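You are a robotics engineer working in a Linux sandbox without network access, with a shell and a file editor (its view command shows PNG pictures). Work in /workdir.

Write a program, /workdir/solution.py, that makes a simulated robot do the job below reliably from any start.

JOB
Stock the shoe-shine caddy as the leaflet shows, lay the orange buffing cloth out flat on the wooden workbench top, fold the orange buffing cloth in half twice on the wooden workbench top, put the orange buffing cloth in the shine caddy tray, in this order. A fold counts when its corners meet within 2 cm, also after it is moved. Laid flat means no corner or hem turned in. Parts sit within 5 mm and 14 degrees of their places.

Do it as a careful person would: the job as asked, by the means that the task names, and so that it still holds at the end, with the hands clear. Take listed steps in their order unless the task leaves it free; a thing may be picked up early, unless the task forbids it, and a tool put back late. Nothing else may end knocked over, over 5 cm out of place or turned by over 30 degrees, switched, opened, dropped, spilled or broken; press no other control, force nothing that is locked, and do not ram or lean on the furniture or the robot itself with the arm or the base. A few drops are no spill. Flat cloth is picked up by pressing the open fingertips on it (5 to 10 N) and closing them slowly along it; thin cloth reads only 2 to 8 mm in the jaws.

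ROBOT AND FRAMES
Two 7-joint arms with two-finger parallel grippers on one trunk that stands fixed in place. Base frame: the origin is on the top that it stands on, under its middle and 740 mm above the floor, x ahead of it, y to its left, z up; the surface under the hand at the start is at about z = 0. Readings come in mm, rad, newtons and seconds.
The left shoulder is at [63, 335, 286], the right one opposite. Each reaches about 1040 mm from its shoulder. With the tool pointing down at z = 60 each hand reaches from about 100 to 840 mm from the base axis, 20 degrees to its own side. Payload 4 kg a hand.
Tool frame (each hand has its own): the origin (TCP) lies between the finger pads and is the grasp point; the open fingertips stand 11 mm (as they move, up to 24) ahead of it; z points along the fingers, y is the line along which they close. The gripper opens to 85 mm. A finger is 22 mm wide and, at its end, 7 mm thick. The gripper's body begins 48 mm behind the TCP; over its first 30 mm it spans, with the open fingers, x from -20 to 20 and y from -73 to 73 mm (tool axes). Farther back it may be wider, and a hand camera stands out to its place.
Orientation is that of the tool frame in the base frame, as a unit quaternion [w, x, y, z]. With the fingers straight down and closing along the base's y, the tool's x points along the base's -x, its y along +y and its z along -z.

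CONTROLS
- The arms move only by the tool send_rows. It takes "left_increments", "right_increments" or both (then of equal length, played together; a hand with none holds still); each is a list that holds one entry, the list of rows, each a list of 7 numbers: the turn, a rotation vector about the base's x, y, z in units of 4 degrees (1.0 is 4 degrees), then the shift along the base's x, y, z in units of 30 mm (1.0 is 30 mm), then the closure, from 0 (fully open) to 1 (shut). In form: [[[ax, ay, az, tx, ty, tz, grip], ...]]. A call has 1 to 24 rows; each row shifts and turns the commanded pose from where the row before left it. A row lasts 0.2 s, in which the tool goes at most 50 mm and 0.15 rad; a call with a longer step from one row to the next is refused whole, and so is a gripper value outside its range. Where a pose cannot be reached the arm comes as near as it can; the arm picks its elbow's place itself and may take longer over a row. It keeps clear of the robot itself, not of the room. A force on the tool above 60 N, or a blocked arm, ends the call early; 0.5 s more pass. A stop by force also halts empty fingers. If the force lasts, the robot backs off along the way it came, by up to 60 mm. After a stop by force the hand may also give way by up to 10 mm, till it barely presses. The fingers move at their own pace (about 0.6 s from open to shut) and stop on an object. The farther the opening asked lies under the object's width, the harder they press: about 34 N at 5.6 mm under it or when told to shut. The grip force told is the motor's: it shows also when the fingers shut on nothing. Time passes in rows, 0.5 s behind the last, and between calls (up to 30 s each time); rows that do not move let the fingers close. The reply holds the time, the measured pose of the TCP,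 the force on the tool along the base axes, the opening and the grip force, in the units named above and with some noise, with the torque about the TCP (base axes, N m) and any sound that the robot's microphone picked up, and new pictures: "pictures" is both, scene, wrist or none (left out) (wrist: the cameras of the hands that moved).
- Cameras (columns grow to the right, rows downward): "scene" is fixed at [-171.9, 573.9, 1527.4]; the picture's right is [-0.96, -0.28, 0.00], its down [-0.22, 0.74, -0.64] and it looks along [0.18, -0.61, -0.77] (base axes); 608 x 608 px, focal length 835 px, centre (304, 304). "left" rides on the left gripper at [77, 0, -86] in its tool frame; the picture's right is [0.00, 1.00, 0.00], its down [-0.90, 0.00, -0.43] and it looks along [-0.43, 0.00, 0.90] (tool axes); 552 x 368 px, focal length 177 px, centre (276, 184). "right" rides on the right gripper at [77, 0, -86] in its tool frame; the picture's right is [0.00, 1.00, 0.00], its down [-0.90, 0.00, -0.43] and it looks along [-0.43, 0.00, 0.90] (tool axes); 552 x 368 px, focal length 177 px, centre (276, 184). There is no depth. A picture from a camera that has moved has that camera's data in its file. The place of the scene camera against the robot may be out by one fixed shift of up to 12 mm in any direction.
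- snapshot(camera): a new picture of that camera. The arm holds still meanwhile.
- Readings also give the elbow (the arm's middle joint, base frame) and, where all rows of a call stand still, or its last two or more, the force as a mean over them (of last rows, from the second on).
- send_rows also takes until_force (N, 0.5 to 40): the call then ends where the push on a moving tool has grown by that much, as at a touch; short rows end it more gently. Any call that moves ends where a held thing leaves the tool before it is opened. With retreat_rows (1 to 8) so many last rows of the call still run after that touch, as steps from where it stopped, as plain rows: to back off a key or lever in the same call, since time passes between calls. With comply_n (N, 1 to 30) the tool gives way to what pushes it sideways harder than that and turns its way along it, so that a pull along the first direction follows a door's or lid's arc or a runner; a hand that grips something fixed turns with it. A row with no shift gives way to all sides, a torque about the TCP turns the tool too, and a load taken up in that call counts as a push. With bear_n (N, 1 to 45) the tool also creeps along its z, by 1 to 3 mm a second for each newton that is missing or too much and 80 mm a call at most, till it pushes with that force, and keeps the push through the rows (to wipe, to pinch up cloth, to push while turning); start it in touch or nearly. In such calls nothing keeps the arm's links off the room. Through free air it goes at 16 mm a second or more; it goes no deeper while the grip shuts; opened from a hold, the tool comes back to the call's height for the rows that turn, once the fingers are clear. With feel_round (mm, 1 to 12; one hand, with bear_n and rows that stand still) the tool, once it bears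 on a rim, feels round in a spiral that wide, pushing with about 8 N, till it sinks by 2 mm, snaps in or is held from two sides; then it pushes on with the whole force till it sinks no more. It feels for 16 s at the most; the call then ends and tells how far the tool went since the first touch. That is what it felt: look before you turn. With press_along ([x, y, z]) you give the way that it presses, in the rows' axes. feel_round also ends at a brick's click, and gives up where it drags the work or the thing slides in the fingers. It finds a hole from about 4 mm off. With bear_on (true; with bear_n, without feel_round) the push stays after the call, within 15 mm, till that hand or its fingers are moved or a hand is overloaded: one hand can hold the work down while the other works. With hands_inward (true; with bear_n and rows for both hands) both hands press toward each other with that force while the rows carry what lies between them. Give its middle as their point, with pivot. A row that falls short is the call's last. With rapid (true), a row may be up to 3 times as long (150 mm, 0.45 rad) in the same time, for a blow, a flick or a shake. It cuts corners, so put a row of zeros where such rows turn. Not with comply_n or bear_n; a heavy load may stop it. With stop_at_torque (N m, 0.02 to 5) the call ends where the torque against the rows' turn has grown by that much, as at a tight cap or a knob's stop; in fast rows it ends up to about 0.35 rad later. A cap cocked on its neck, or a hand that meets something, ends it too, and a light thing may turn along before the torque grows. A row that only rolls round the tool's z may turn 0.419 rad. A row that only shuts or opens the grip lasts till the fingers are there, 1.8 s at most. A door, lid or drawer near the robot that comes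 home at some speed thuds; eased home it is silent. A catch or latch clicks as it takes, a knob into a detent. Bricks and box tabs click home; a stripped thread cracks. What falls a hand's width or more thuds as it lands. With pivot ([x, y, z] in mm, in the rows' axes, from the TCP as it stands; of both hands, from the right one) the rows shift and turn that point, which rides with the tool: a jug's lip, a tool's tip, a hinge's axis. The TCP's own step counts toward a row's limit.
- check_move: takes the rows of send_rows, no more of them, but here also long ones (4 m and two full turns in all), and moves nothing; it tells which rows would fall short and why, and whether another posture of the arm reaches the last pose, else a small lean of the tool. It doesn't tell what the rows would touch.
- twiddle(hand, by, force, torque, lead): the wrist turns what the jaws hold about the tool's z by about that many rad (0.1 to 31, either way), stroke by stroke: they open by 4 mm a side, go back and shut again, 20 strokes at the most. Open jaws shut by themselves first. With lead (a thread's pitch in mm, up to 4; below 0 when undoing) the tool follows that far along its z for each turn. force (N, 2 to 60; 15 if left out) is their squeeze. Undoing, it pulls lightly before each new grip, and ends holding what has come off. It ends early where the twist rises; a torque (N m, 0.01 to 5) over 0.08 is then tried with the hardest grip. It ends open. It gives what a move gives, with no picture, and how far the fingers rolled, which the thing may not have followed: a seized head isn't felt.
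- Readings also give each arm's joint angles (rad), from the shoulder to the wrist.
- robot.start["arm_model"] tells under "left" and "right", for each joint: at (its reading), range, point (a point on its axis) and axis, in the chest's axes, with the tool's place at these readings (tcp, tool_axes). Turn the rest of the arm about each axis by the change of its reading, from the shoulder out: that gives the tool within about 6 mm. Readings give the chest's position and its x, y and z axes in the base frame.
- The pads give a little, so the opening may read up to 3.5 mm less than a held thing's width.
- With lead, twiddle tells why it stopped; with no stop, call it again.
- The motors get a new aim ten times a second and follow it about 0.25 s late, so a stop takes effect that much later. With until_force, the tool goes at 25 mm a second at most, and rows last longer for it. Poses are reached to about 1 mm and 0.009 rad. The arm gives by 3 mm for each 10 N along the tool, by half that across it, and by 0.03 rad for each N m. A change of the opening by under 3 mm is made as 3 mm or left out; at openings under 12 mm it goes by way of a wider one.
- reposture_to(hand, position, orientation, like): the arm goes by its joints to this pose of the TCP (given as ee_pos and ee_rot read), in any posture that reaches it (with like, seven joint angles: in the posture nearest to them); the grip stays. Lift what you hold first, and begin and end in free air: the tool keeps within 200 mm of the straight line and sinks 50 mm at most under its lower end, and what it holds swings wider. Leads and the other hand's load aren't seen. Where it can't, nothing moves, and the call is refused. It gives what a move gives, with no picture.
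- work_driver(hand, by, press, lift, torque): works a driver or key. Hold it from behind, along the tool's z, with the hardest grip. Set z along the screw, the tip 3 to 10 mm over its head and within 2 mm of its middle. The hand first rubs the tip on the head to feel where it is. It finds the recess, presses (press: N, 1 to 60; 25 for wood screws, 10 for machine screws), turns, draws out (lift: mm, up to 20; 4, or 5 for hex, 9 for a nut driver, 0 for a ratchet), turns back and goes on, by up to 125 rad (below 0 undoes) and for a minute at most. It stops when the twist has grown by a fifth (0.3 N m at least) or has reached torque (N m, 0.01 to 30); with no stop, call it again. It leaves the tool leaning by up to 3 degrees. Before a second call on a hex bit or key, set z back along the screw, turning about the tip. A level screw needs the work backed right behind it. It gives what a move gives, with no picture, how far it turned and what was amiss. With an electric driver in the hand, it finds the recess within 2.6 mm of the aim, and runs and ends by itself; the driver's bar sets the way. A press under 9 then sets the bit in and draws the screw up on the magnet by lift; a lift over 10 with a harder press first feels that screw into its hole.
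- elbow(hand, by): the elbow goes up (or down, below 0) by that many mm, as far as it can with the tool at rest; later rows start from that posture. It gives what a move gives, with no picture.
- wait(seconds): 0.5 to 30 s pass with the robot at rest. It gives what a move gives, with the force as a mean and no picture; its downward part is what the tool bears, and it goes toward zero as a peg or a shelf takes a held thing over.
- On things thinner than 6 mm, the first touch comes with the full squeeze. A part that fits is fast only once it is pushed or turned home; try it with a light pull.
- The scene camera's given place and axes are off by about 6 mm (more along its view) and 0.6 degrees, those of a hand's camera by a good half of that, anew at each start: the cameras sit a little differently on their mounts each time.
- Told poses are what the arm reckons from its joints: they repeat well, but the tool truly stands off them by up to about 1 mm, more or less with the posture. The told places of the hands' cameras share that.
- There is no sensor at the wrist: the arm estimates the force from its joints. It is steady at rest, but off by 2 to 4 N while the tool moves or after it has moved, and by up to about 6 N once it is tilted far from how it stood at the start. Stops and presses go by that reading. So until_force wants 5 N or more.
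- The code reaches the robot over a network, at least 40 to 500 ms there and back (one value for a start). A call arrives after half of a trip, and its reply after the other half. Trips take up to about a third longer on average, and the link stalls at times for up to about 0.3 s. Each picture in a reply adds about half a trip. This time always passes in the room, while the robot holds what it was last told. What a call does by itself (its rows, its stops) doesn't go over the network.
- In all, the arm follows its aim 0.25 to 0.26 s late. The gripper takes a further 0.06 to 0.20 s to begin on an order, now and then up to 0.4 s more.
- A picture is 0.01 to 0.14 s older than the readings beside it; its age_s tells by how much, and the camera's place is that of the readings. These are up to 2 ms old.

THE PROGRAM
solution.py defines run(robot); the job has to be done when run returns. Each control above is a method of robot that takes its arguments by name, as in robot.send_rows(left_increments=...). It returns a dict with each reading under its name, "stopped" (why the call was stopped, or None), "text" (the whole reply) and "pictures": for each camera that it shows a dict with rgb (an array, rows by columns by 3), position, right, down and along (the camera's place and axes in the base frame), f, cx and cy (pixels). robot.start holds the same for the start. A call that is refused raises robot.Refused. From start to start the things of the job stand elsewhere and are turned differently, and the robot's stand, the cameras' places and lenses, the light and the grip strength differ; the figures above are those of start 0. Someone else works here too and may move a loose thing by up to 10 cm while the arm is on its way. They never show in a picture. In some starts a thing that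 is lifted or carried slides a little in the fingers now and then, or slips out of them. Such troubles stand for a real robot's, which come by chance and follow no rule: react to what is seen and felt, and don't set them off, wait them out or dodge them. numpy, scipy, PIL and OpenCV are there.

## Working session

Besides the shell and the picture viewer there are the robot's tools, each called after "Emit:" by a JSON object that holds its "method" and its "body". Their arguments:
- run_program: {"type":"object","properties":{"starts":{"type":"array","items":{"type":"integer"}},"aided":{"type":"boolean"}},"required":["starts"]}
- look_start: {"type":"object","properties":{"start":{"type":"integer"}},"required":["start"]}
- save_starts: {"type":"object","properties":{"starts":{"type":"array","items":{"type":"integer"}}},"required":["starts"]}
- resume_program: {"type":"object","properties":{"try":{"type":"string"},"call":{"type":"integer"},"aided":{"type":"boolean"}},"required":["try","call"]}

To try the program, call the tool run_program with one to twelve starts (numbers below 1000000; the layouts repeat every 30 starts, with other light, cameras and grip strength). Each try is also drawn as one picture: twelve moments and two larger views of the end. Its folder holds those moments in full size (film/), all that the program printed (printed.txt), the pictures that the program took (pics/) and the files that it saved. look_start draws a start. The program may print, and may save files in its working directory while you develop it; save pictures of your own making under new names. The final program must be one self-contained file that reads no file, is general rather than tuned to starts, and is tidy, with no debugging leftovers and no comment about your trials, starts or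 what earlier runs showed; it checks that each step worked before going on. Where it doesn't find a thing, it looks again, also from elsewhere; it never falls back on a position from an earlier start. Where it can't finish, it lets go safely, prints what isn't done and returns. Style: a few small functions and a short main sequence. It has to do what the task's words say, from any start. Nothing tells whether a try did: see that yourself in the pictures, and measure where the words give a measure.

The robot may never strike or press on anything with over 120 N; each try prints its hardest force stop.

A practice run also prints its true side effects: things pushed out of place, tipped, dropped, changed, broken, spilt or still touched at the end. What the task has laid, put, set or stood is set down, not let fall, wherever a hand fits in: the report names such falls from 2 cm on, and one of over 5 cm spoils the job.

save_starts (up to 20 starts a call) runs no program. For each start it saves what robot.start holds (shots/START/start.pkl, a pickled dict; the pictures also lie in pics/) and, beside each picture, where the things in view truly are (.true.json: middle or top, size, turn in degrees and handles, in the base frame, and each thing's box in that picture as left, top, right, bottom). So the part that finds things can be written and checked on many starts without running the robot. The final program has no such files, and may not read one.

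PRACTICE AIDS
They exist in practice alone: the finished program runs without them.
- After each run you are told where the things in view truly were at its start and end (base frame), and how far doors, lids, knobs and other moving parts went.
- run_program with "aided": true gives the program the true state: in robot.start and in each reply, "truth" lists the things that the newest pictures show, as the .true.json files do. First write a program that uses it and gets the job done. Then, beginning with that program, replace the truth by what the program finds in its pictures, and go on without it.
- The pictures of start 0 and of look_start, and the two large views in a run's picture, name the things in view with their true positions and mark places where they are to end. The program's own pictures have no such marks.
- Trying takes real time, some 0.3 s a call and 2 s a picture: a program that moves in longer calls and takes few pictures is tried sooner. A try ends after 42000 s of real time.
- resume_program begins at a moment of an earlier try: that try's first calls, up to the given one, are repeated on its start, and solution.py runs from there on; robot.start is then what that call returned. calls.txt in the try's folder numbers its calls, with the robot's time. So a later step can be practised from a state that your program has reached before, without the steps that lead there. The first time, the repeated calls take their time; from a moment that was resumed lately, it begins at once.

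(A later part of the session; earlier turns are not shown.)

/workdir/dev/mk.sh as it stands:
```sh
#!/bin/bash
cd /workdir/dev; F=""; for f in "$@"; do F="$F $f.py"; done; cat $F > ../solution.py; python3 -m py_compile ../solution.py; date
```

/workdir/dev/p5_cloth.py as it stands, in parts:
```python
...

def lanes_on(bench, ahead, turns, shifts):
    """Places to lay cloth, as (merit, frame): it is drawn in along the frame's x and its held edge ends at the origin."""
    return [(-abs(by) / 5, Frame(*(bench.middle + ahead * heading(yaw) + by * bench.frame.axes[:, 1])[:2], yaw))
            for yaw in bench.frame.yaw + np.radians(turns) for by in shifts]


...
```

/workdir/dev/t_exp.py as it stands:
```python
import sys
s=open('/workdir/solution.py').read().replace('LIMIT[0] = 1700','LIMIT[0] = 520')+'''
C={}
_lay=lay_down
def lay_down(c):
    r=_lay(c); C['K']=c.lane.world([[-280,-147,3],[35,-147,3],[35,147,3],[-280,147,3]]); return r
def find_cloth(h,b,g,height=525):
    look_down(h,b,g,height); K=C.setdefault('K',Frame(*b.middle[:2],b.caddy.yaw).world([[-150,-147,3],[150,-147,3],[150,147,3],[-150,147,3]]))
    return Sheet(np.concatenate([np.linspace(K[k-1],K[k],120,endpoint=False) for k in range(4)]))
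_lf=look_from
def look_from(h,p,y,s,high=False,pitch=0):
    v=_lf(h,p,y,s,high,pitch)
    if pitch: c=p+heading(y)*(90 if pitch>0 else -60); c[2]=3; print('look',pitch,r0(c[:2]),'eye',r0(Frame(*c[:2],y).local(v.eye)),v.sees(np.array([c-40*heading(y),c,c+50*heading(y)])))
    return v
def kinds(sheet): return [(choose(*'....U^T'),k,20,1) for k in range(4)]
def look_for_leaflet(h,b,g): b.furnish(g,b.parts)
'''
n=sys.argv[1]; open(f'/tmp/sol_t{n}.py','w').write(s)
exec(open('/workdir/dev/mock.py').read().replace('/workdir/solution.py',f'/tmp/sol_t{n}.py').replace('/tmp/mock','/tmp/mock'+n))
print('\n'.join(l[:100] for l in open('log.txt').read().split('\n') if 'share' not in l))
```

Emit:
{"method": "run_program", "body": {"starts": [1,2,3,4,5,6,8,9,11,13,14,15], "aided": true}}

```text
start 1: the program ran to its end; ended at 110 s after 52 calls; force stops 0; side effects: none; picture: runs/069_start1/film.png
truly, at the start (base frame, mm): black polish tin middle [8.0, -728.0, 24.0], turned -45.0 degrees; tan polish tin middle [93.0, -728.0, 24.0], turned 13.0 degrees; leather cream bottle middle [110.0, -807.0, 36.0], turned 30.0 degrees; polish dauber middle [343.0, -722.0, 13.0], turned 95.0 degrees; orange buffing cloth middle [244.0, -180.0, 19.0], its own corners [[196.0, -141.0, 1.0], [143.0, -215.0, 11.0], [290.0, -169.0, 1.0], [268.0, -67.0, 2.0]], 23% lying open; wooden workbench top top [340.0, -340.0, 0.0], turned -90.0 degrees; shine caddy tray top [181.0, -535.0, 18.0], turned -90.0 degrees; caddy leaflet middle [500.0, -375.0, 133.0], turned -94.0 degrees; blue work t-shirt middle [482.0, 143.0, 44.0], its own corners (two of the hem, then the upper outer ends) [[388.0, 135.0, 4.0], [492.0, 162.0, 2.0], [401.0, 14.0, 12.0], [413.0, 202.0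, 1.0]], the middle of its top edge [592.0, 111.0, 4.0], 12% lying open; wooden shine caddy middle [145.0, -535.0, 28.0], turned -90.0 degrees; shining board middle [145.0, -590.0, 6.0], turned -90.0 degrees
truly, at the end (base frame, mm): black polish tin middle [8.0, -728.0, 24.0], turned -45.0 degrees; tan polish tin middle [93.0, -728.0, 24.0], turned 13.0 degrees; leather cream bottle middle [110.0, -807.0, 36.0], turned 30.0 degrees; polish dauber middle [337.0, -752.0, 13.0], turned -134.0 degrees; orange buffing cloth middle [244.0, -180.0, 19.0], its own corners [[196.0, -141.0, 1.0], [143.0, -215.0, 11.0], [290.0, -169.0, 1.0], [268.0, -67.0, 2.0]], 23% lying open; wooden workbench top top [340.0, -340.0, 0.0], turned -90.0 degrees; shine caddy tray top [181.0, -535.0, 18.0], turned -90.0 degrees; blue work t-shirt middle [482.0, 143.0, 44.0], its own corners (two of the hem, then the upper outer ends) [[388.0, 135.0, 4.0], [492.0, 162.0, 2.0], [401.0, 14.0, 12.0], [413.0, 202.0, 1.0]], the middle of its top edge [592.0, 111.0, 4.0], 12% lying open

start 2: the program ran to its end; ended at 136 s after 69 calls; force stops 0; side effects: none; picture: runs/069_start2/film.png
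truly, at the start (base frame, mm): black polish tin middle [435.0, -764.0, 24.0], turned -63.0 degrees; tan polish tin middle [516.0, -690.0, 24.0], turned -40.0 degrees; leather cream bottle middle [631.0, -751.0, 18.0], turned -137.0 degrees; polish dauber middle [668.0, -535.0, 13.0], turned -27.0 degrees; orange buffing cloth middle [213.0, -203.0, 18.0], its own corners [[165.0, -217.0, 1.0], [173.0, -308.0, 13.0], [218.0, -155.0, 10.0], [153.0, -101.0, 1.0]], 25% lying open; wooden workbench top top [410.0, -283.0, 0.0], turned -45.0 degrees; shine caddy tray top [436.0, -533.0, 18.0], turned -45.0 degrees; caddy leaflet middle [514.0, -210.0, 133.0], turned -30.0 degrees; wooden shine caddy middle [410.0, -558.0, 28.0], turned -45.0 degrees; shining board middle [449.0, -597.0, 6.0], turned -45.0 degrees
truly, at the end (base frame, mm): black polish tin middle [435.0, -764.0, 24.0], turned -63.0 degrees; tan polish tin middle [516.0, -690.0, 24.0], turned -40.0 degrees; leather cream bottle middle [631.0, -751.0, 18.0], turned -137.0 degrees; polish dauber middle [668.0, -535.0, 13.0], turned -27.0 degrees; orange buffing cloth middle [213.0, -203.0, 18.0], its own corners [[165.0, -217.0, 1.0], [173.0, -308.0, 13.0], [218.0, -155.0, 10.0], [154.0, -101.0, 1.0]], 26% lying open; wooden workbench top top [410.0, -283.0, 0.0], turned -45.0 degrees; shine caddy tray top [436.0, -533.0, 18.0], turned -45.0 degrees; blue work t-shirt middle [169.0, 159.0, 44.0], its own corners (two of the hem, then the upper outer ends) [[108.0, 87.0, 4.0], [163.0, 180.0, 2.0], [203.0, 11.0, 12.0], [78.0, 152.0, 1.0]], the middle of its top edge [270.0, 214.0, 4.0], 12% lying open

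start 3: the program ran to its end; ended at 106 s after 52 calls; force stops 0; side effects: none; picture: runs/069_start3/film.png
truly, at the start (base frame, mm): black polish tin middle [13.0, -775.0, 21.0], turned -149.0 degrees; tan polish tin middle [138.0, -784.0, 19.0], turned -27.0 degrees; leather cream bottle middle [117.0, -712.0, 48.0], turned -90.0 degrees; polish dauber middle [232.0, -752.0, 55.0], turned 76.0 degrees; orange buffing cloth middle [254.0, -198.0, 18.0], its own corners [[209.0, -168.0, 1.0], [153.0, -216.0, 11.0], [315.0, -170.0, 1.0], [297.0, -103.0, 2.0]], 22% lying open; wooden workbench top top [340.0, -340.0, 0.0], turned -90.0 degrees; shine caddy tray top [181.0, -535.0, 18.0], turned -90.0 degrees; caddy leaflet middle [442.0, -398.0, 133.0], turned -90.0 degrees; blue work t-shirt middle [482.0, 143.0, 44.0], its own corners (two of the hem, then the upper outer ends) [[388.0, 135.0, 4.0], [492.0, 161.0, 2.0], [401.0, 14.0, 12.0], [413.0, 202.0, 1.0]], the middle of its top edge [592.0, 111.0, 4.0], 12% lying open; wooden shine caddy middle [145.0, -535.0, 28.0], turned -90.0 degrees; shining board middle [145.0, -590.0, 6.0], turned -90.0 degrees
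truly, at the end (base frame, mm): black polish tin middle [13.0, -775.0, 21.0], turned -149.0 degrees; tan polish tin middle [138.0, -784.0, 19.0], turned -27.0 degrees; leather cream bottle middle [117.0, -712.0, 48.0], turned -90.0 degrees; polish dauber middle [232.0, -752.0, 55.0], turned 76.0 degrees; orange buffing cloth middle [254.0, -198.0, 18.0], its own corners [[209.0, -168.0, 1.0], [153.0, -216.0, 11.0], [315.0, -171.0, 1.0], [297.0, -103.0, 2.0]], 23% lying open; wooden workbench top top [340.0, -340.0, 0.0], turned -90.0 degrees; shine caddy tray top [181.0, -535.0, 18.0], turned -90.0 degrees; blue work t-shirt middle [482.0, 143.0, 44.0], its own corners (two of the hem, then the upper outer ends) [[388.0, 135.0, 4.0], [492.0, 161.0, 2.0], [401.0, 14.0, 12.0], [413.0, 202.0, 1.0]], the middle of its top edge [592.0, 111.0, 4.0], 12% lying open

start 4: the program ran to its end; ended at 110 s after 52 calls; force stops 0; side effects: none; picture: runs/069_start4/film.png
truly, at the start (base frame, mm): black polish tin middle [-7.0, -734.0, 24.0], turned -136.0 degrees; tan polish tin middle [171.0, -735.0, 24.0], turned 16.0 degrees; leather cream bottle middle [101.0, -732.0, 48.0], turned 78.0 degrees; polish dauber middle [260.0, -726.0, 55.0], turned -9.0 degrees; orange buffing cloth middle [218.0, -194.0, 19.0], its own corners [[175.0, -154.0, 1.0], [120.0, -196.0, 22.0], [293.0, -180.0, 3.0], [304.0, -129.0, 11.0]], 25% lying open; wooden workbench top top [340.0, -340.0, 0.0], turned -90.0 degrees; shine caddy tray top [181.0, -535.0, 18.0], turned -90.0 degrees; shining board middle [145.0, -590.0, 6.0], turned -90.0 degrees; wooden shine caddy middle [145.0, -535.0, 28.0], turned -90.0 degrees; blue work t-shirt middle [482.0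, 143.0, 44.0], its own corners (two of the hem, then the upper outer ends) [[388.0, 135.0, 4.0], [492.0, 162.0, 2.0], [401.0, 14.0, 12.0], [413.0, 202.0, 1.0]], the middle of its top edge [592.0, 111.0, 4.0], 12% lying open; caddy leaflet middle [487.0, -371.0, 133.0], turned -102.0 degrees
truly, at the end (base frame, mm): black polish tin middle [-7.0, -734.0, 24.0], turned -136.0 degrees; tan polish tin middle [171.0, -735.0, 24.0], turned 16.0 degrees; leather cream bottle middle [101.0, -732.0, 48.0], turned 78.0 degrees; polish dauber middle [260.0, -726.0, 55.0], turned -9.0 degrees; orange buffing cloth middle [218.0, -194.0, 19.0], its own corners [[175.0, -154.0, 1.0], [120.0, -196.0, 22.0], [293.0, -180.0, 3.0], [304.0, -129.0, 11.0]], 25% lying open; wooden workbench top top [340.0, -340.0, 0.0], turned -90.0 degrees; shine caddy tray top [181.0, -535.0, 18.0], turned -90.0 degrees; blue work t-shirt middle [482.0, 143.0, 44.0], its own corners (two of the hem, then the upper outer ends) [[388.0, 135.0, 4.0], [492.0, 162.0, 2.0], [401.0, 14.0, 12.0], [413.0, 202.0, 1.0]], the middle of its top edge [592.0, 111.0, 4.0], 12% lying open

start 5: the program ran to its end; ended at 127 s after 54 calls; force stops 0; side effects: none; picture: runs/069_start5/film.png
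truly, at the start (base frame, mm): black polish tin middle [-2.0, -763.0, 24.0], turned -179.0 degrees; tan polish tin middle [172.0, -764.0, 24.0], turned -26.0 degrees; leather cream bottle middle [78.0, -786.0, 36.0], turned -23.0 degrees; polish dauber middle [293.0, -745.0, 55.0], turned -73.0 degrees; orange buffing cloth middle [203.0, -126.0, 20.0], its own corners [[145.0, -83.0, 1.0], [104.0, -150.0, 32.0], [241.0, -98.0, 15.0], [267.0, -46.0, 9.0]], 22% lying open; wooden workbench top top [340.0, -340.0, 0.0], turned -90.0 degrees; shine caddy tray top [181.0, -535.0, 18.0], turned -90.0 degrees; caddy leaflet middle [492.0, -365.0, 133.0], turned -79.0 degrees; blue work t-shirt middle [482.0, 143.0, 44.0], its own corners (two of the hem, then the upper outer ends) [[388.0, 135.0, 4.0], [492.0, 161.0, 2.0], [401.0, 14.0, 12.0], [413.0, 202.0, 1.0]], the middle of its top edge [592.0, 111.0, 4.0], 12% lying open; wooden shine caddy middle [145.0, -535.0, 28.0], turned -90.0 degrees; shining board middle [145.0, -590.0, 6.0], turned -90.0 degrees
truly, at the end (base frame, mm): black polish tin middle [-2.0, -763.0, 24.0], turned -179.0 degrees; tan polish tin middle [172.0, -764.0, 24.0], turned -26.0 degrees; leather cream bottle middle [78.0, -786.0, 36.0], turned -23.0 degrees; polish dauber middle [293.0, -745.0, 55.0], turned -73.0 degrees; orange buffing cloth middle [203.0, -126.0, 20.0], its own corners [[145.0, -83.0, 1.0], [104.0, -150.0, 32.0], [241.0, -98.0, 15.0], [267.0, -46.0, 9.0]], 22% lying open; wooden workbench top top [340.0, -340.0, 0.0], turned -90.0 degrees; shine caddy tray top [181.0, -535.0, 18.0], turned -90.0 degrees; blue work t-shirt middle [482.0, 143.0, 44.0], its own corners (two of the hem, then the upper outer ends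) [[388.0, 135.0, 4.0], [492.0, 161.0, 2.0], [401.0, 14.0, 12.0], [413.0, 202.0, 1.0]], the middle of its top edge [592.0, 111.0, 4.0], 12% lying open

start 6: the program ran to its end; ended at 105 s after 53 calls; force stops 0; side effects: none; picture: runs/069_start6/film.png
truly, at the start (base frame, mm): black polish tin middle [494.0, -815.0, 21.0], turned 24.0 degrees; tan polish tin middle [602.0, -718.0, 19.0], turned -134.0 degrees; leather cream bottle middle [545.0, -688.0, 48.0], turned -138.0 degrees; polish dauber middle [649.0, -617.0, 55.0], turned 86.0 degrees; orange buffing cloth middle [173.0, -191.0, 18.0], its own corners [[116.0, -192.0, 1.0], [118.0, -275.0, 15.0], [204.0, -126.0, 1.0], [125.0, -85.0, 2.0]], 22% lying open; wooden workbench top top [410.0, -283.0, 0.0], turned -45.0 degrees; shine caddy tray top [436.0, -533.0, 18.0], turned -45.0 degrees; wooden shine caddy middle [410.0, -559.0, 28.0], turned -45.0 degrees; shining board middle [449.0, -598.0, 6.0], turned -45.0 degrees; caddy leaflet middle [523.0, -228.0, 133.0], turned -41.0 degrees; blue work t-shirt middle [169.0, 159.0, 44.0], its own corners (two of the hem, then the upper outer ends) [[108.0, 87.0, 4.0], [163.0, 180.0, 2.0], [203.0, 11.0, 12.0], [78.0, 152.0, 1.0]], the middle of its top edge [270.0, 214.0, 4.0], 12% lying open
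truly, at the end (base frame, mm): black polish tin middle [494.0, -815.0, 21.0], turned 24.0 degrees; tan polish tin middle [602.0, -718.0, 19.0], turned -134.0 degrees; leather cream bottle middle [545.0, -688.0, 48.0], turned -138.0 degrees; polish dauber middle [649.0, -617.0, 55.0], turned 86.0 degrees; orange buffing cloth middle [173.0, -191.0, 18.0], its own corners [[116.0, -192.0, 1.0], [118.0, -275.0, 15.0], [204.0, -126.0, 1.0], [125.0, -85.0, 2.0]], 22% lying open; wooden workbench top top [410.0, -283.0, 0.0], turned -45.0 degrees; shine caddy tray top [436.0, -533.0, 18.0], turned -45.0 degrees; blue work t-shirt middle [169.0, 159.0, 44.0], its own corners (two of the hem, then the upper outer ends) [[108.0, 87.0, 4.0], [163.0, 180.0, 2.0], [203.0, 11.0, 12.0], [78.0, 152.0, 1.0]], the middle of its top edge [270.0, 214.0, 4.0], 12% lying open

start 8: the program ran to its end; ended at 162 s after 68 calls; force stops 0; side effects: none; picture: runs/069_start8/film.png
truly, at the start (base frame, mm): black polish tin middle [5.0, -698.0, 24.0], turned 142.0 degrees; tan polish tin middle [98.0, -798.0, 12.0], turned 63.0 degrees; leather cream bottle middle [93.0, -717.0, 48.0], turned 1.0 degrees; polish dauber middle [231.0, -811.0, 13.0], turned -1.0 degrees; orange buffing cloth middle [208.0, -179.0, 20.0], its own corners [[169.0, -154.0, 1.0], [117.0, -224.0, 10.0], [251.0, -134.0, 19.0], [269.0, -74.0, 10.0]], 20% lying open; wooden workbench top top [340.0, -340.0, 0.0], turned -90.0 degrees; shine caddy tray top [181.0, -535.0, 18.0], turned -90.0 degrees; caddy leaflet middle [429.0, -290.0, 133.0], turned -90.0 degrees; blue work t-shirt middle [482.0, 143.0, 44.0], its own corners (two of the hem, then the upper outer ends) [[388.0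, 135.0, 4.0], [492.0, 161.0, 2.0], [401.0, 14.0, 12.0], [413.0, 202.0, 1.0]], the middle of its top edge [592.0, 111.0, 4.0], 12% lying open; wooden shine caddy middle [145.0, -535.0, 28.0], turned -90.0 degrees; shining board middle [145.0, -590.0, 6.0], turned -90.0 degrees
truly, at the end (base frame, mm): black polish tin middle [5.0, -698.0, 24.0], turned 142.0 degrees; tan polish tin middle [98.0, -798.0, 12.0], turned 63.0 degrees; leather cream bottle middle [93.0, -717.0, 48.0], turned 1.0 degrees; polish dauber middle [231.0, -811.0, 13.0], turned -1.0 degrees; orange buffing cloth middle [208.0, -179.0, 20.0], its own corners [[169.0, -154.0, 1.0], [117.0, -224.0, 10.0], [251.0, -134.0, 19.0], [269.0, -74.0, 10.0]], 20% lying open; wooden workbench top top [340.0, -340.0, 0.0], turned -90.0 degrees; shine caddy tray top [181.0, -535.0, 18.0], turned -90.0 degrees; blue work t-shirt middle [482.0, 143.0, 44.0], its own corners (two of the hem, then the upper outer ends) [[388.0, 135.0, 4.0], [492.0, 161.0, 2.0], [401.0, 14.0, 12.0], [413.0, 202.0, 1.0]], the middle of its top edge [592.0, 111.0, 4.0], 12% lying open

start 9: the program ran to its end; ended at 105 s after 52 calls; force stops 0; side effects: none; picture: runs/069_start9/film.png
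truly, at the start (base frame, mm): black polish tin middle [36.0, -776.0, 21.0], turned 72.0 degrees; tan polish tin middle [112.0, -725.0, 24.0], turned 175.0 degrees; leather cream bottle middle [215.0, -791.0, 36.0], turned -152.0 degrees; polish dauber middle [221.0, -690.0, 55.0], turned -12.0 degrees; orange buffing cloth middle [212.0, -175.0, 21.0], its own corners [[167.0, -143.0, 1.0], [114.0, -197.0, 26.0], [273.0, -159.0, 8.0], [276.0, -106.0, 2.0]], 23% lying open; wooden workbench top top [340.0, -340.0, 0.0], turned -90.0 degrees; shine caddy tray top [181.0, -535.0, 18.0], turned -90.0 degrees; blue work t-shirt middle [482.0, 143.0, 44.0], its own corners (two of the hem, then the upper outer ends) [[388.0, 135.0, 4.0], [492.0, 161.0, 2.0], [401.0, 14.0, 12.0], [413.0, 202.0, 1.0]], the middle of its top edge [592.0, 111.0, 4.0], 12% lying open; shining board middle [145.0, -590.0, 6.0], turned -90.0 degrees; wooden shine caddy middle [145.0, -535.0, 28.0], turned -90.0 degrees; caddy leaflet middle [494.0, -399.0, 133.0], turned -85.0 degrees
truly, at the end (base frame, mm): black polish tin middle [36.0, -776.0, 21.0], turned 72.0 degrees; tan polish tin middle [112.0, -725.0, 24.0], turned 175.0 degrees; leather cream bottle middle [215.0, -791.0, 36.0], turned -152.0 degrees; polish dauber middle [221.0, -690.0, 55.0], turned -12.0 degrees; orange buffing cloth middle [212.0, -175.0, 21.0], its own corners [[167.0, -143.0, 1.0], [114.0, -197.0, 26.0], [273.0, -159.0, 8.0], [276.0, -106.0, 2.0]], 23% lying open; wooden workbench top top [340.0, -340.0, 0.0], turned -90.0 degrees; shine caddy tray top [181.0, -535.0, 18.0], turned -90.0 degrees; blue work t-shirt middle [482.0, 143.0, 44.0], its own corners (two of the hem, then the upper outer ends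) [[388.0, 135.0, 4.0], [492.0, 161.0, 2.0], [401.0, 14.0, 12.0], [413.0, 202.0, 1.0]], the middle of its top edge [592.0, 111.0, 4.0], 12% lying open

start 11: the program ran to its end; ended at 106 s after 54 calls; force stops 0; side effects: none; picture: runs/069_start11/film.png
truly, at the start (base frame, mm): black polish tin middle [46.0, -776.0, 21.0], turned -132.0 degrees; tan polish tin middle [220.0, -779.0, 20.0], turned 137.0 degrees; leather cream bottle middle [117.0, -712.0, 48.0], turned -90.0 degrees; polish dauber middle [209.0, -682.0, 55.0], turned -142.0 degrees; orange buffing cloth middle [231.0, -113.0, 19.0], its own corners [[185.0, -88.0, 1.0], [132.0, -158.0, 12.0], [264.0, -84.0, 14.0], [299.0, -24.0, 7.0]], 22% lying open; wooden workbench top top [340.0, -340.0, 0.0], turned -90.0 degrees; shine caddy tray top [181.0, -535.0, 18.0], turned -90.0 degrees; caddy leaflet middle [441.0, -433.0, 133.0], turned -89.0 degrees; blue work t-shirt middle [482.0, 143.0, 44.0], its own corners (two of the hem, then the upper outer ends) [[388.0, 135.0, 4.0], [492.0, 162.0, 2.0], [401.0, 14.0, 12.0], [413.0, 202.0, 1.0]], the middle of its top edge [592.0, 111.0, 4.0], 12% lying open; wooden shine caddy middle [145.0, -535.0, 28.0], turned -90.0 degrees; shining board middle [145.0, -590.0, 6.0], turned -90.0 degrees
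truly, at the end (base frame, mm): black polish tin middle [46.0, -776.0, 21.0], turned -132.0 degrees; tan polish tin middle [220.0, -779.0, 20.0], turned 137.0 degrees; leather cream bottle middle [117.0, -712.0, 48.0], turned -90.0 degrees; polish dauber middle [209.0, -682.0, 55.0], turned -142.0 degrees; orange buffing cloth middle [231.0, -113.0, 19.0], its own corners [[185.0, -88.0, 1.0], [132.0, -158.0, 12.0], [264.0, -84.0, 14.0], [299.0, -24.0, 7.0]], 22% lying open; wooden workbench top top [340.0, -340.0, 0.0], turned -90.0 degrees; shine caddy tray top [181.0, -535.0, 18.0], turned -90.0 degrees; blue work t-shirt middle [482.0, 143.0, 44.0], its own corners (two of the hem, then the upper outer ends) [[388.0, 135.0, 4.0], [492.0, 162.0, 2.0], [401.0, 14.0, 12.0], [413.0, 202.0, 1.0]], the middle of its top edge [592.0, 111.0, 4.0], 12% lying open

start 13: the program ran to its end; ended at 123 s after 54 calls; force stops 0; side effects: none; picture: runs/069_start13/film.png
truly, at the start (base frame, mm): black polish tin middle [-7.0, -694.0, 24.0], turned 161.0 degrees; tan polish tin middle [200.0, -712.0, 24.0], turned -90.0 degrees; leather cream bottle middle [135.0, -785.0, 36.0], turned -176.0 degrees; polish dauber middle [261.0, -750.0, 55.0], turned -116.0 degrees; orange buffing cloth middle [148.0, -151.0, 22.0], its own corners [[98.0, -114.0, 1.0], [46.0, -181.0, 14.0], [187.0, -109.0, 22.0], [185.0, -48.0, 1.0]], 21% lying open; wooden workbench top top [340.0, -340.0, 0.0], turned -90.0 degrees; shine caddy tray top [181.0, -535.0, 18.0], turned -90.0 degrees; blue work t-shirt middle [482.0, 143.0, 44.0], its own corners (two of the hem, then the upper outer ends) [[388.0, 135.0, 4.0], [492.0, 162.0, 2.0], [401.0, 14.0, 12.0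], [413.0, 202.0, 1.0]], the middle of its top edge [592.0, 111.0, 4.0], 12% lying open; shining board middle [145.0, -590.0, 6.0], turned -90.0 degrees; wooden shine caddy middle [145.0, -535.0, 28.0], turned -90.0 degrees; caddy leaflet middle [461.0, -346.0, 133.0], turned -93.0 degrees
truly, at the end (base frame, mm): black polish tin middle [-7.0, -694.0, 24.0], turned 161.0 degrees; tan polish tin middle [200.0, -712.0, 24.0], turned -90.0 degrees; leather cream bottle middle [135.0, -785.0, 36.0], turned -176.0 degrees; polish dauber middle [261.0, -750.0, 55.0], turned -116.0 degrees; orange buffing cloth middle [148.0, -151.0, 22.0], its own corners [[98.0, -114.0, 1.0], [46.0, -181.0, 14.0], [187.0, -109.0, 22.0], [185.0, -48.0, 1.0]], 21% lying open; wooden workbench top top [340.0, -340.0, 0.0], turned -90.0 degrees; shine caddy tray top [181.0, -535.0, 18.0], turned -90.0 degrees; blue work t-shirt middle [482.0, 143.0, 44.0], its own corners (two of the hem, then the upper outer ends) [[388.0, 135.0, 4.0], [492.0, 162.0, 2.0], [401.0, 14.0, 12.0], [413.0, 202.0, 1.0]], the middle of its top edge [592.0, 111.0, 4.0], 12% lying open

start 14: the program ran to its end; ended at 126 s after 52 calls; force stops 0; side effects: none; picture: runs/069_start14/film.png
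truly, at the start (base frame, mm): black polish tin middle [37.0, -775.0, 21.0], turned 145.0 degrees; tan polish tin middle [148.0, -704.0, 24.0], turned -91.0 degrees; leather cream bottle middle [178.0, -834.0, 18.0], turned -179.0 degrees; polish dauber middle [269.0, -810.0, 13.0], turned 177.0 degrees; orange buffing cloth middle [194.0, -175.0, 22.0], its own corners [[150.0, -146.0, 1.0], [88.0, -205.0, 17.0], [286.0, -167.0, 1.0], [268.0, -118.0, 1.0]], 23% lying open; wooden workbench top top [340.0, -340.0, 0.0], turned -90.0 degrees; blue work t-shirt middle [482.0, 143.0, 44.0], its own corners (two of the hem, then the upper outer ends) [[388.0, 135.0, 4.0], [492.0, 161.0, 2.0], [401.0, 14.0, 12.0], [413.0, 202.0, 1.0]], the middle of its top edge [592.0, 111.0, 4.0], 12% lying open; caddy leaflet middle [494.0, -370.0, 133.0], turned -85.0 degrees; wooden shine caddy middle [145.0, -535.0, 28.0], turned -90.0 degrees; shining board middle [145.0, -590.0, 6.0], turned -90.0 degrees
truly, at the end (base frame, mm): black polish tin middle [37.0, -775.0, 21.0], turned 145.0 degrees; tan polish tin middle [148.0, -704.0, 24.0], turned -91.0 degrees; leather cream bottle middle [178.0, -834.0, 18.0], turned -179.0 degrees; polish dauber middle [269.0, -810.0, 13.0], turned 177.0 degrees; orange buffing cloth middle [194.0, -175.0, 22.0], its own corners [[150.0, -146.0, 1.0], [88.0, -205.0, 17.0], [286.0, -167.0, 1.0], [268.0, -118.0, 1.0]], 23% lying open; wooden workbench top top [340.0, -340.0, 0.0], turned -90.0 degrees; shine caddy tray top [181.0, -535.0, 18.0], turned -90.0 degrees; blue work t-shirt middle [482.0, 143.0, 44.0], its own corners (two of the hem, then the upper outer ends) [[388.0, 135.0, 4.0], [492.0, 161.0, 2.0], [401.0, 14.0, 12.0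], [413.0, 202.0, 1.0]], the middle of its top edge [592.0, 111.0, 4.0], 12% lying open

start 15: the program ran to its end; ended at 159 s after 70 calls; force stops 0; side effects: none; picture: runs/069_start15/film.png
truly, at the start (base frame, mm): black polish tin middle [68.0, -743.0, 24.0], turned 48.0 degrees; tan polish tin middle [200.0, -712.0, 24.0], turned -90.0 degrees; leather cream bottle middle [169.0, -784.0, 36.0], turned 27.0 degrees; polish dauber middle [270.0, -712.0, 55.0], turned -90.0 degrees; orange buffing cloth middle [143.0, -162.0, 21.0], its own corners [[107.0, -132.0, 1.0], [48.0, -178.0, 21.0], [184.0, -113.0, 8.0], [175.0, -56.0, 1.0]], 19% lying open; wooden workbench top top [340.0, -340.0, 0.0], turned -90.0 degrees; shine caddy tray top [181.0, -535.0, 18.0], turned -90.0 degrees; shining board middle [145.0, -590.0, 6.0], turned -90.0 degrees; blue work t-shirt middle [482.0, 143.0, 44.0], its own corners (two of the hem, then the upper outer ends) [[388.0, 135.0, 4.0], [492.0, 161.0, 2.0], [401.0, 14.0, 12.0], [413.0, 202.0, 1.0]], the middle of its top edge [592.0, 111.0, 4.0], 12% lying open; wooden shine caddy middle [145.0, -535.0, 28.0], turned -90.0 degrees; caddy leaflet middle [444.0, -335.0, 133.0], turned -86.0 degrees
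truly, at the end (base frame, mm): black polish tin middle [68.0, -743.0, 24.0], turned 48.0 degrees; tan polish tin middle [200.0, -712.0, 24.0], turned -90.0 degrees; leather cream bottle middle [169.0, -784.0, 36.0], turned 27.0 degrees; polish dauber middle [270.0, -712.0, 55.0], turned -90.0 degrees; orange buffing cloth middle [143.0, -162.0, 21.0], its own corners [[107.0, -132.0, 1.0], [48.0, -178.0, 21.0], [184.0, -113.0, 8.0], [175.0, -56.0, 1.0]], 19% lying open; wooden workbench top top [340.0, -340.0, 0.0], turned -90.0 degrees; shine caddy tray top [181.0, -535.0, 18.0], turned -90.0 degrees; blue work t-shirt middle [482.0, 143.0, 44.0], its own corners (two of the hem, then the upper outer ends) [[388.0, 135.0, 4.0], [492.0, 161.0, 2.0], [401.0, 14.0, 12.0], [413.0, 202.0, 1.0]], the middle of its top edge [592.0, 111.0, 4.0], 12% lying open
```

```bash
cd /workdir/runs; tail -15 069_start1/log.txt; tail -3 069_start2/log.txt
```

```text
leaflet 58 seen (497, -374, -95) expected (499, -375, -95) true [500, -375] -94.0
leaflet 88 seen (471, -693, -95) expected (489, -706, -90) true [476, -694] -94.0
brink [-370.0, -205.1, 0.0] [1.0]
h.middle + 220 * bench.brink.axes[:, 0]))
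    ~~~~^^^^^^^^^^^^^^^^^^^^^^^^^^^^^^^^^^^^^^^^^^^^^^^^^^^^^^^^^^^^^^^^^^^^^^^^^^^^^^^^^^^^^
  File "solution.py", line 2034, in loop
    if not carry: carry, shares = get_ready(hands, drags(hands, bench, sheet, held, top_only=heaps % 5 > 2 or stalled(shares))), []
                                                   ~~~~~^^^^^^^^^^^^^^^^^^^^^^^^^^^^^^^^^^^^^^^^^^^^^^^^^^^^^^^^^^^^^^^^^^^^^^
  File "solution.py", line 1593, in drags
    for carry in carries_to(lanes_on(bench, 160, (90, -90)), hands, [pinch], path, bench):
                            ~~~~~~~~^^^^^^^^^^^^^^^^^^^^^^^
TypeError: lanes_on() missing 1 required positional argument: 'shifts'

                            ~~~~~~~~^^^^^^^^^^^^^^^^^^^^^^^
TypeError: lanes_on() missing 1 required positional argument: 'shifts'
```

```bash
cd /workdir/dev; sed -i 's/def lanes_on(bench, ahead, turns, shifts):/def lanes_on(bench, ahead, turns, shifts=(0, -50, 50)):/' p5_cloth.py
sed -i "s/\[\[-150,-147,3\],\[150,-147,3\],\[150,147,3\],\[-150,147,3\]\]/[[-70,-70,3],[70,-70,3],[70,70,3],[-70,70,3]]/; s/choose(\*'....U^T')/choose(*'..UUU^T')/" t_exp.py
./mk.sh p0_head p1_view p2_arm p3_find p4_stock p4b_leaflet p5_cloth x_spy x_note x_exp; (python3 t_exp.py 1 > /tmp/o1.txt 2>&1 &  python3 t_exp.py 2 > /tmp/o2.txt 2>&1; wait); for n in 1 2; do tail -3 /tmp/o$n.txt; grep share /tmp/mock$n/log.txt | cut -d' ' -f2 | tr '\n' ' '; done
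```

```text
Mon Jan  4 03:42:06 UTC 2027
   state 0U20/1 1^20/1 2.20/1 3U20/1
TIME

d n0n1 u0u1 s n0u1n3 F n1n2 u2 s u0n1n2u3 u2u3 F n3 s w0n1n2n3    state 0.20/1 1.20/1 2^20/1 3U20/1
TIME

d w2n3 s n1n2 u1 s n0w2n3 u2 s n0n1n2u3 u0u1u2u3 s u0u2 u2 
```

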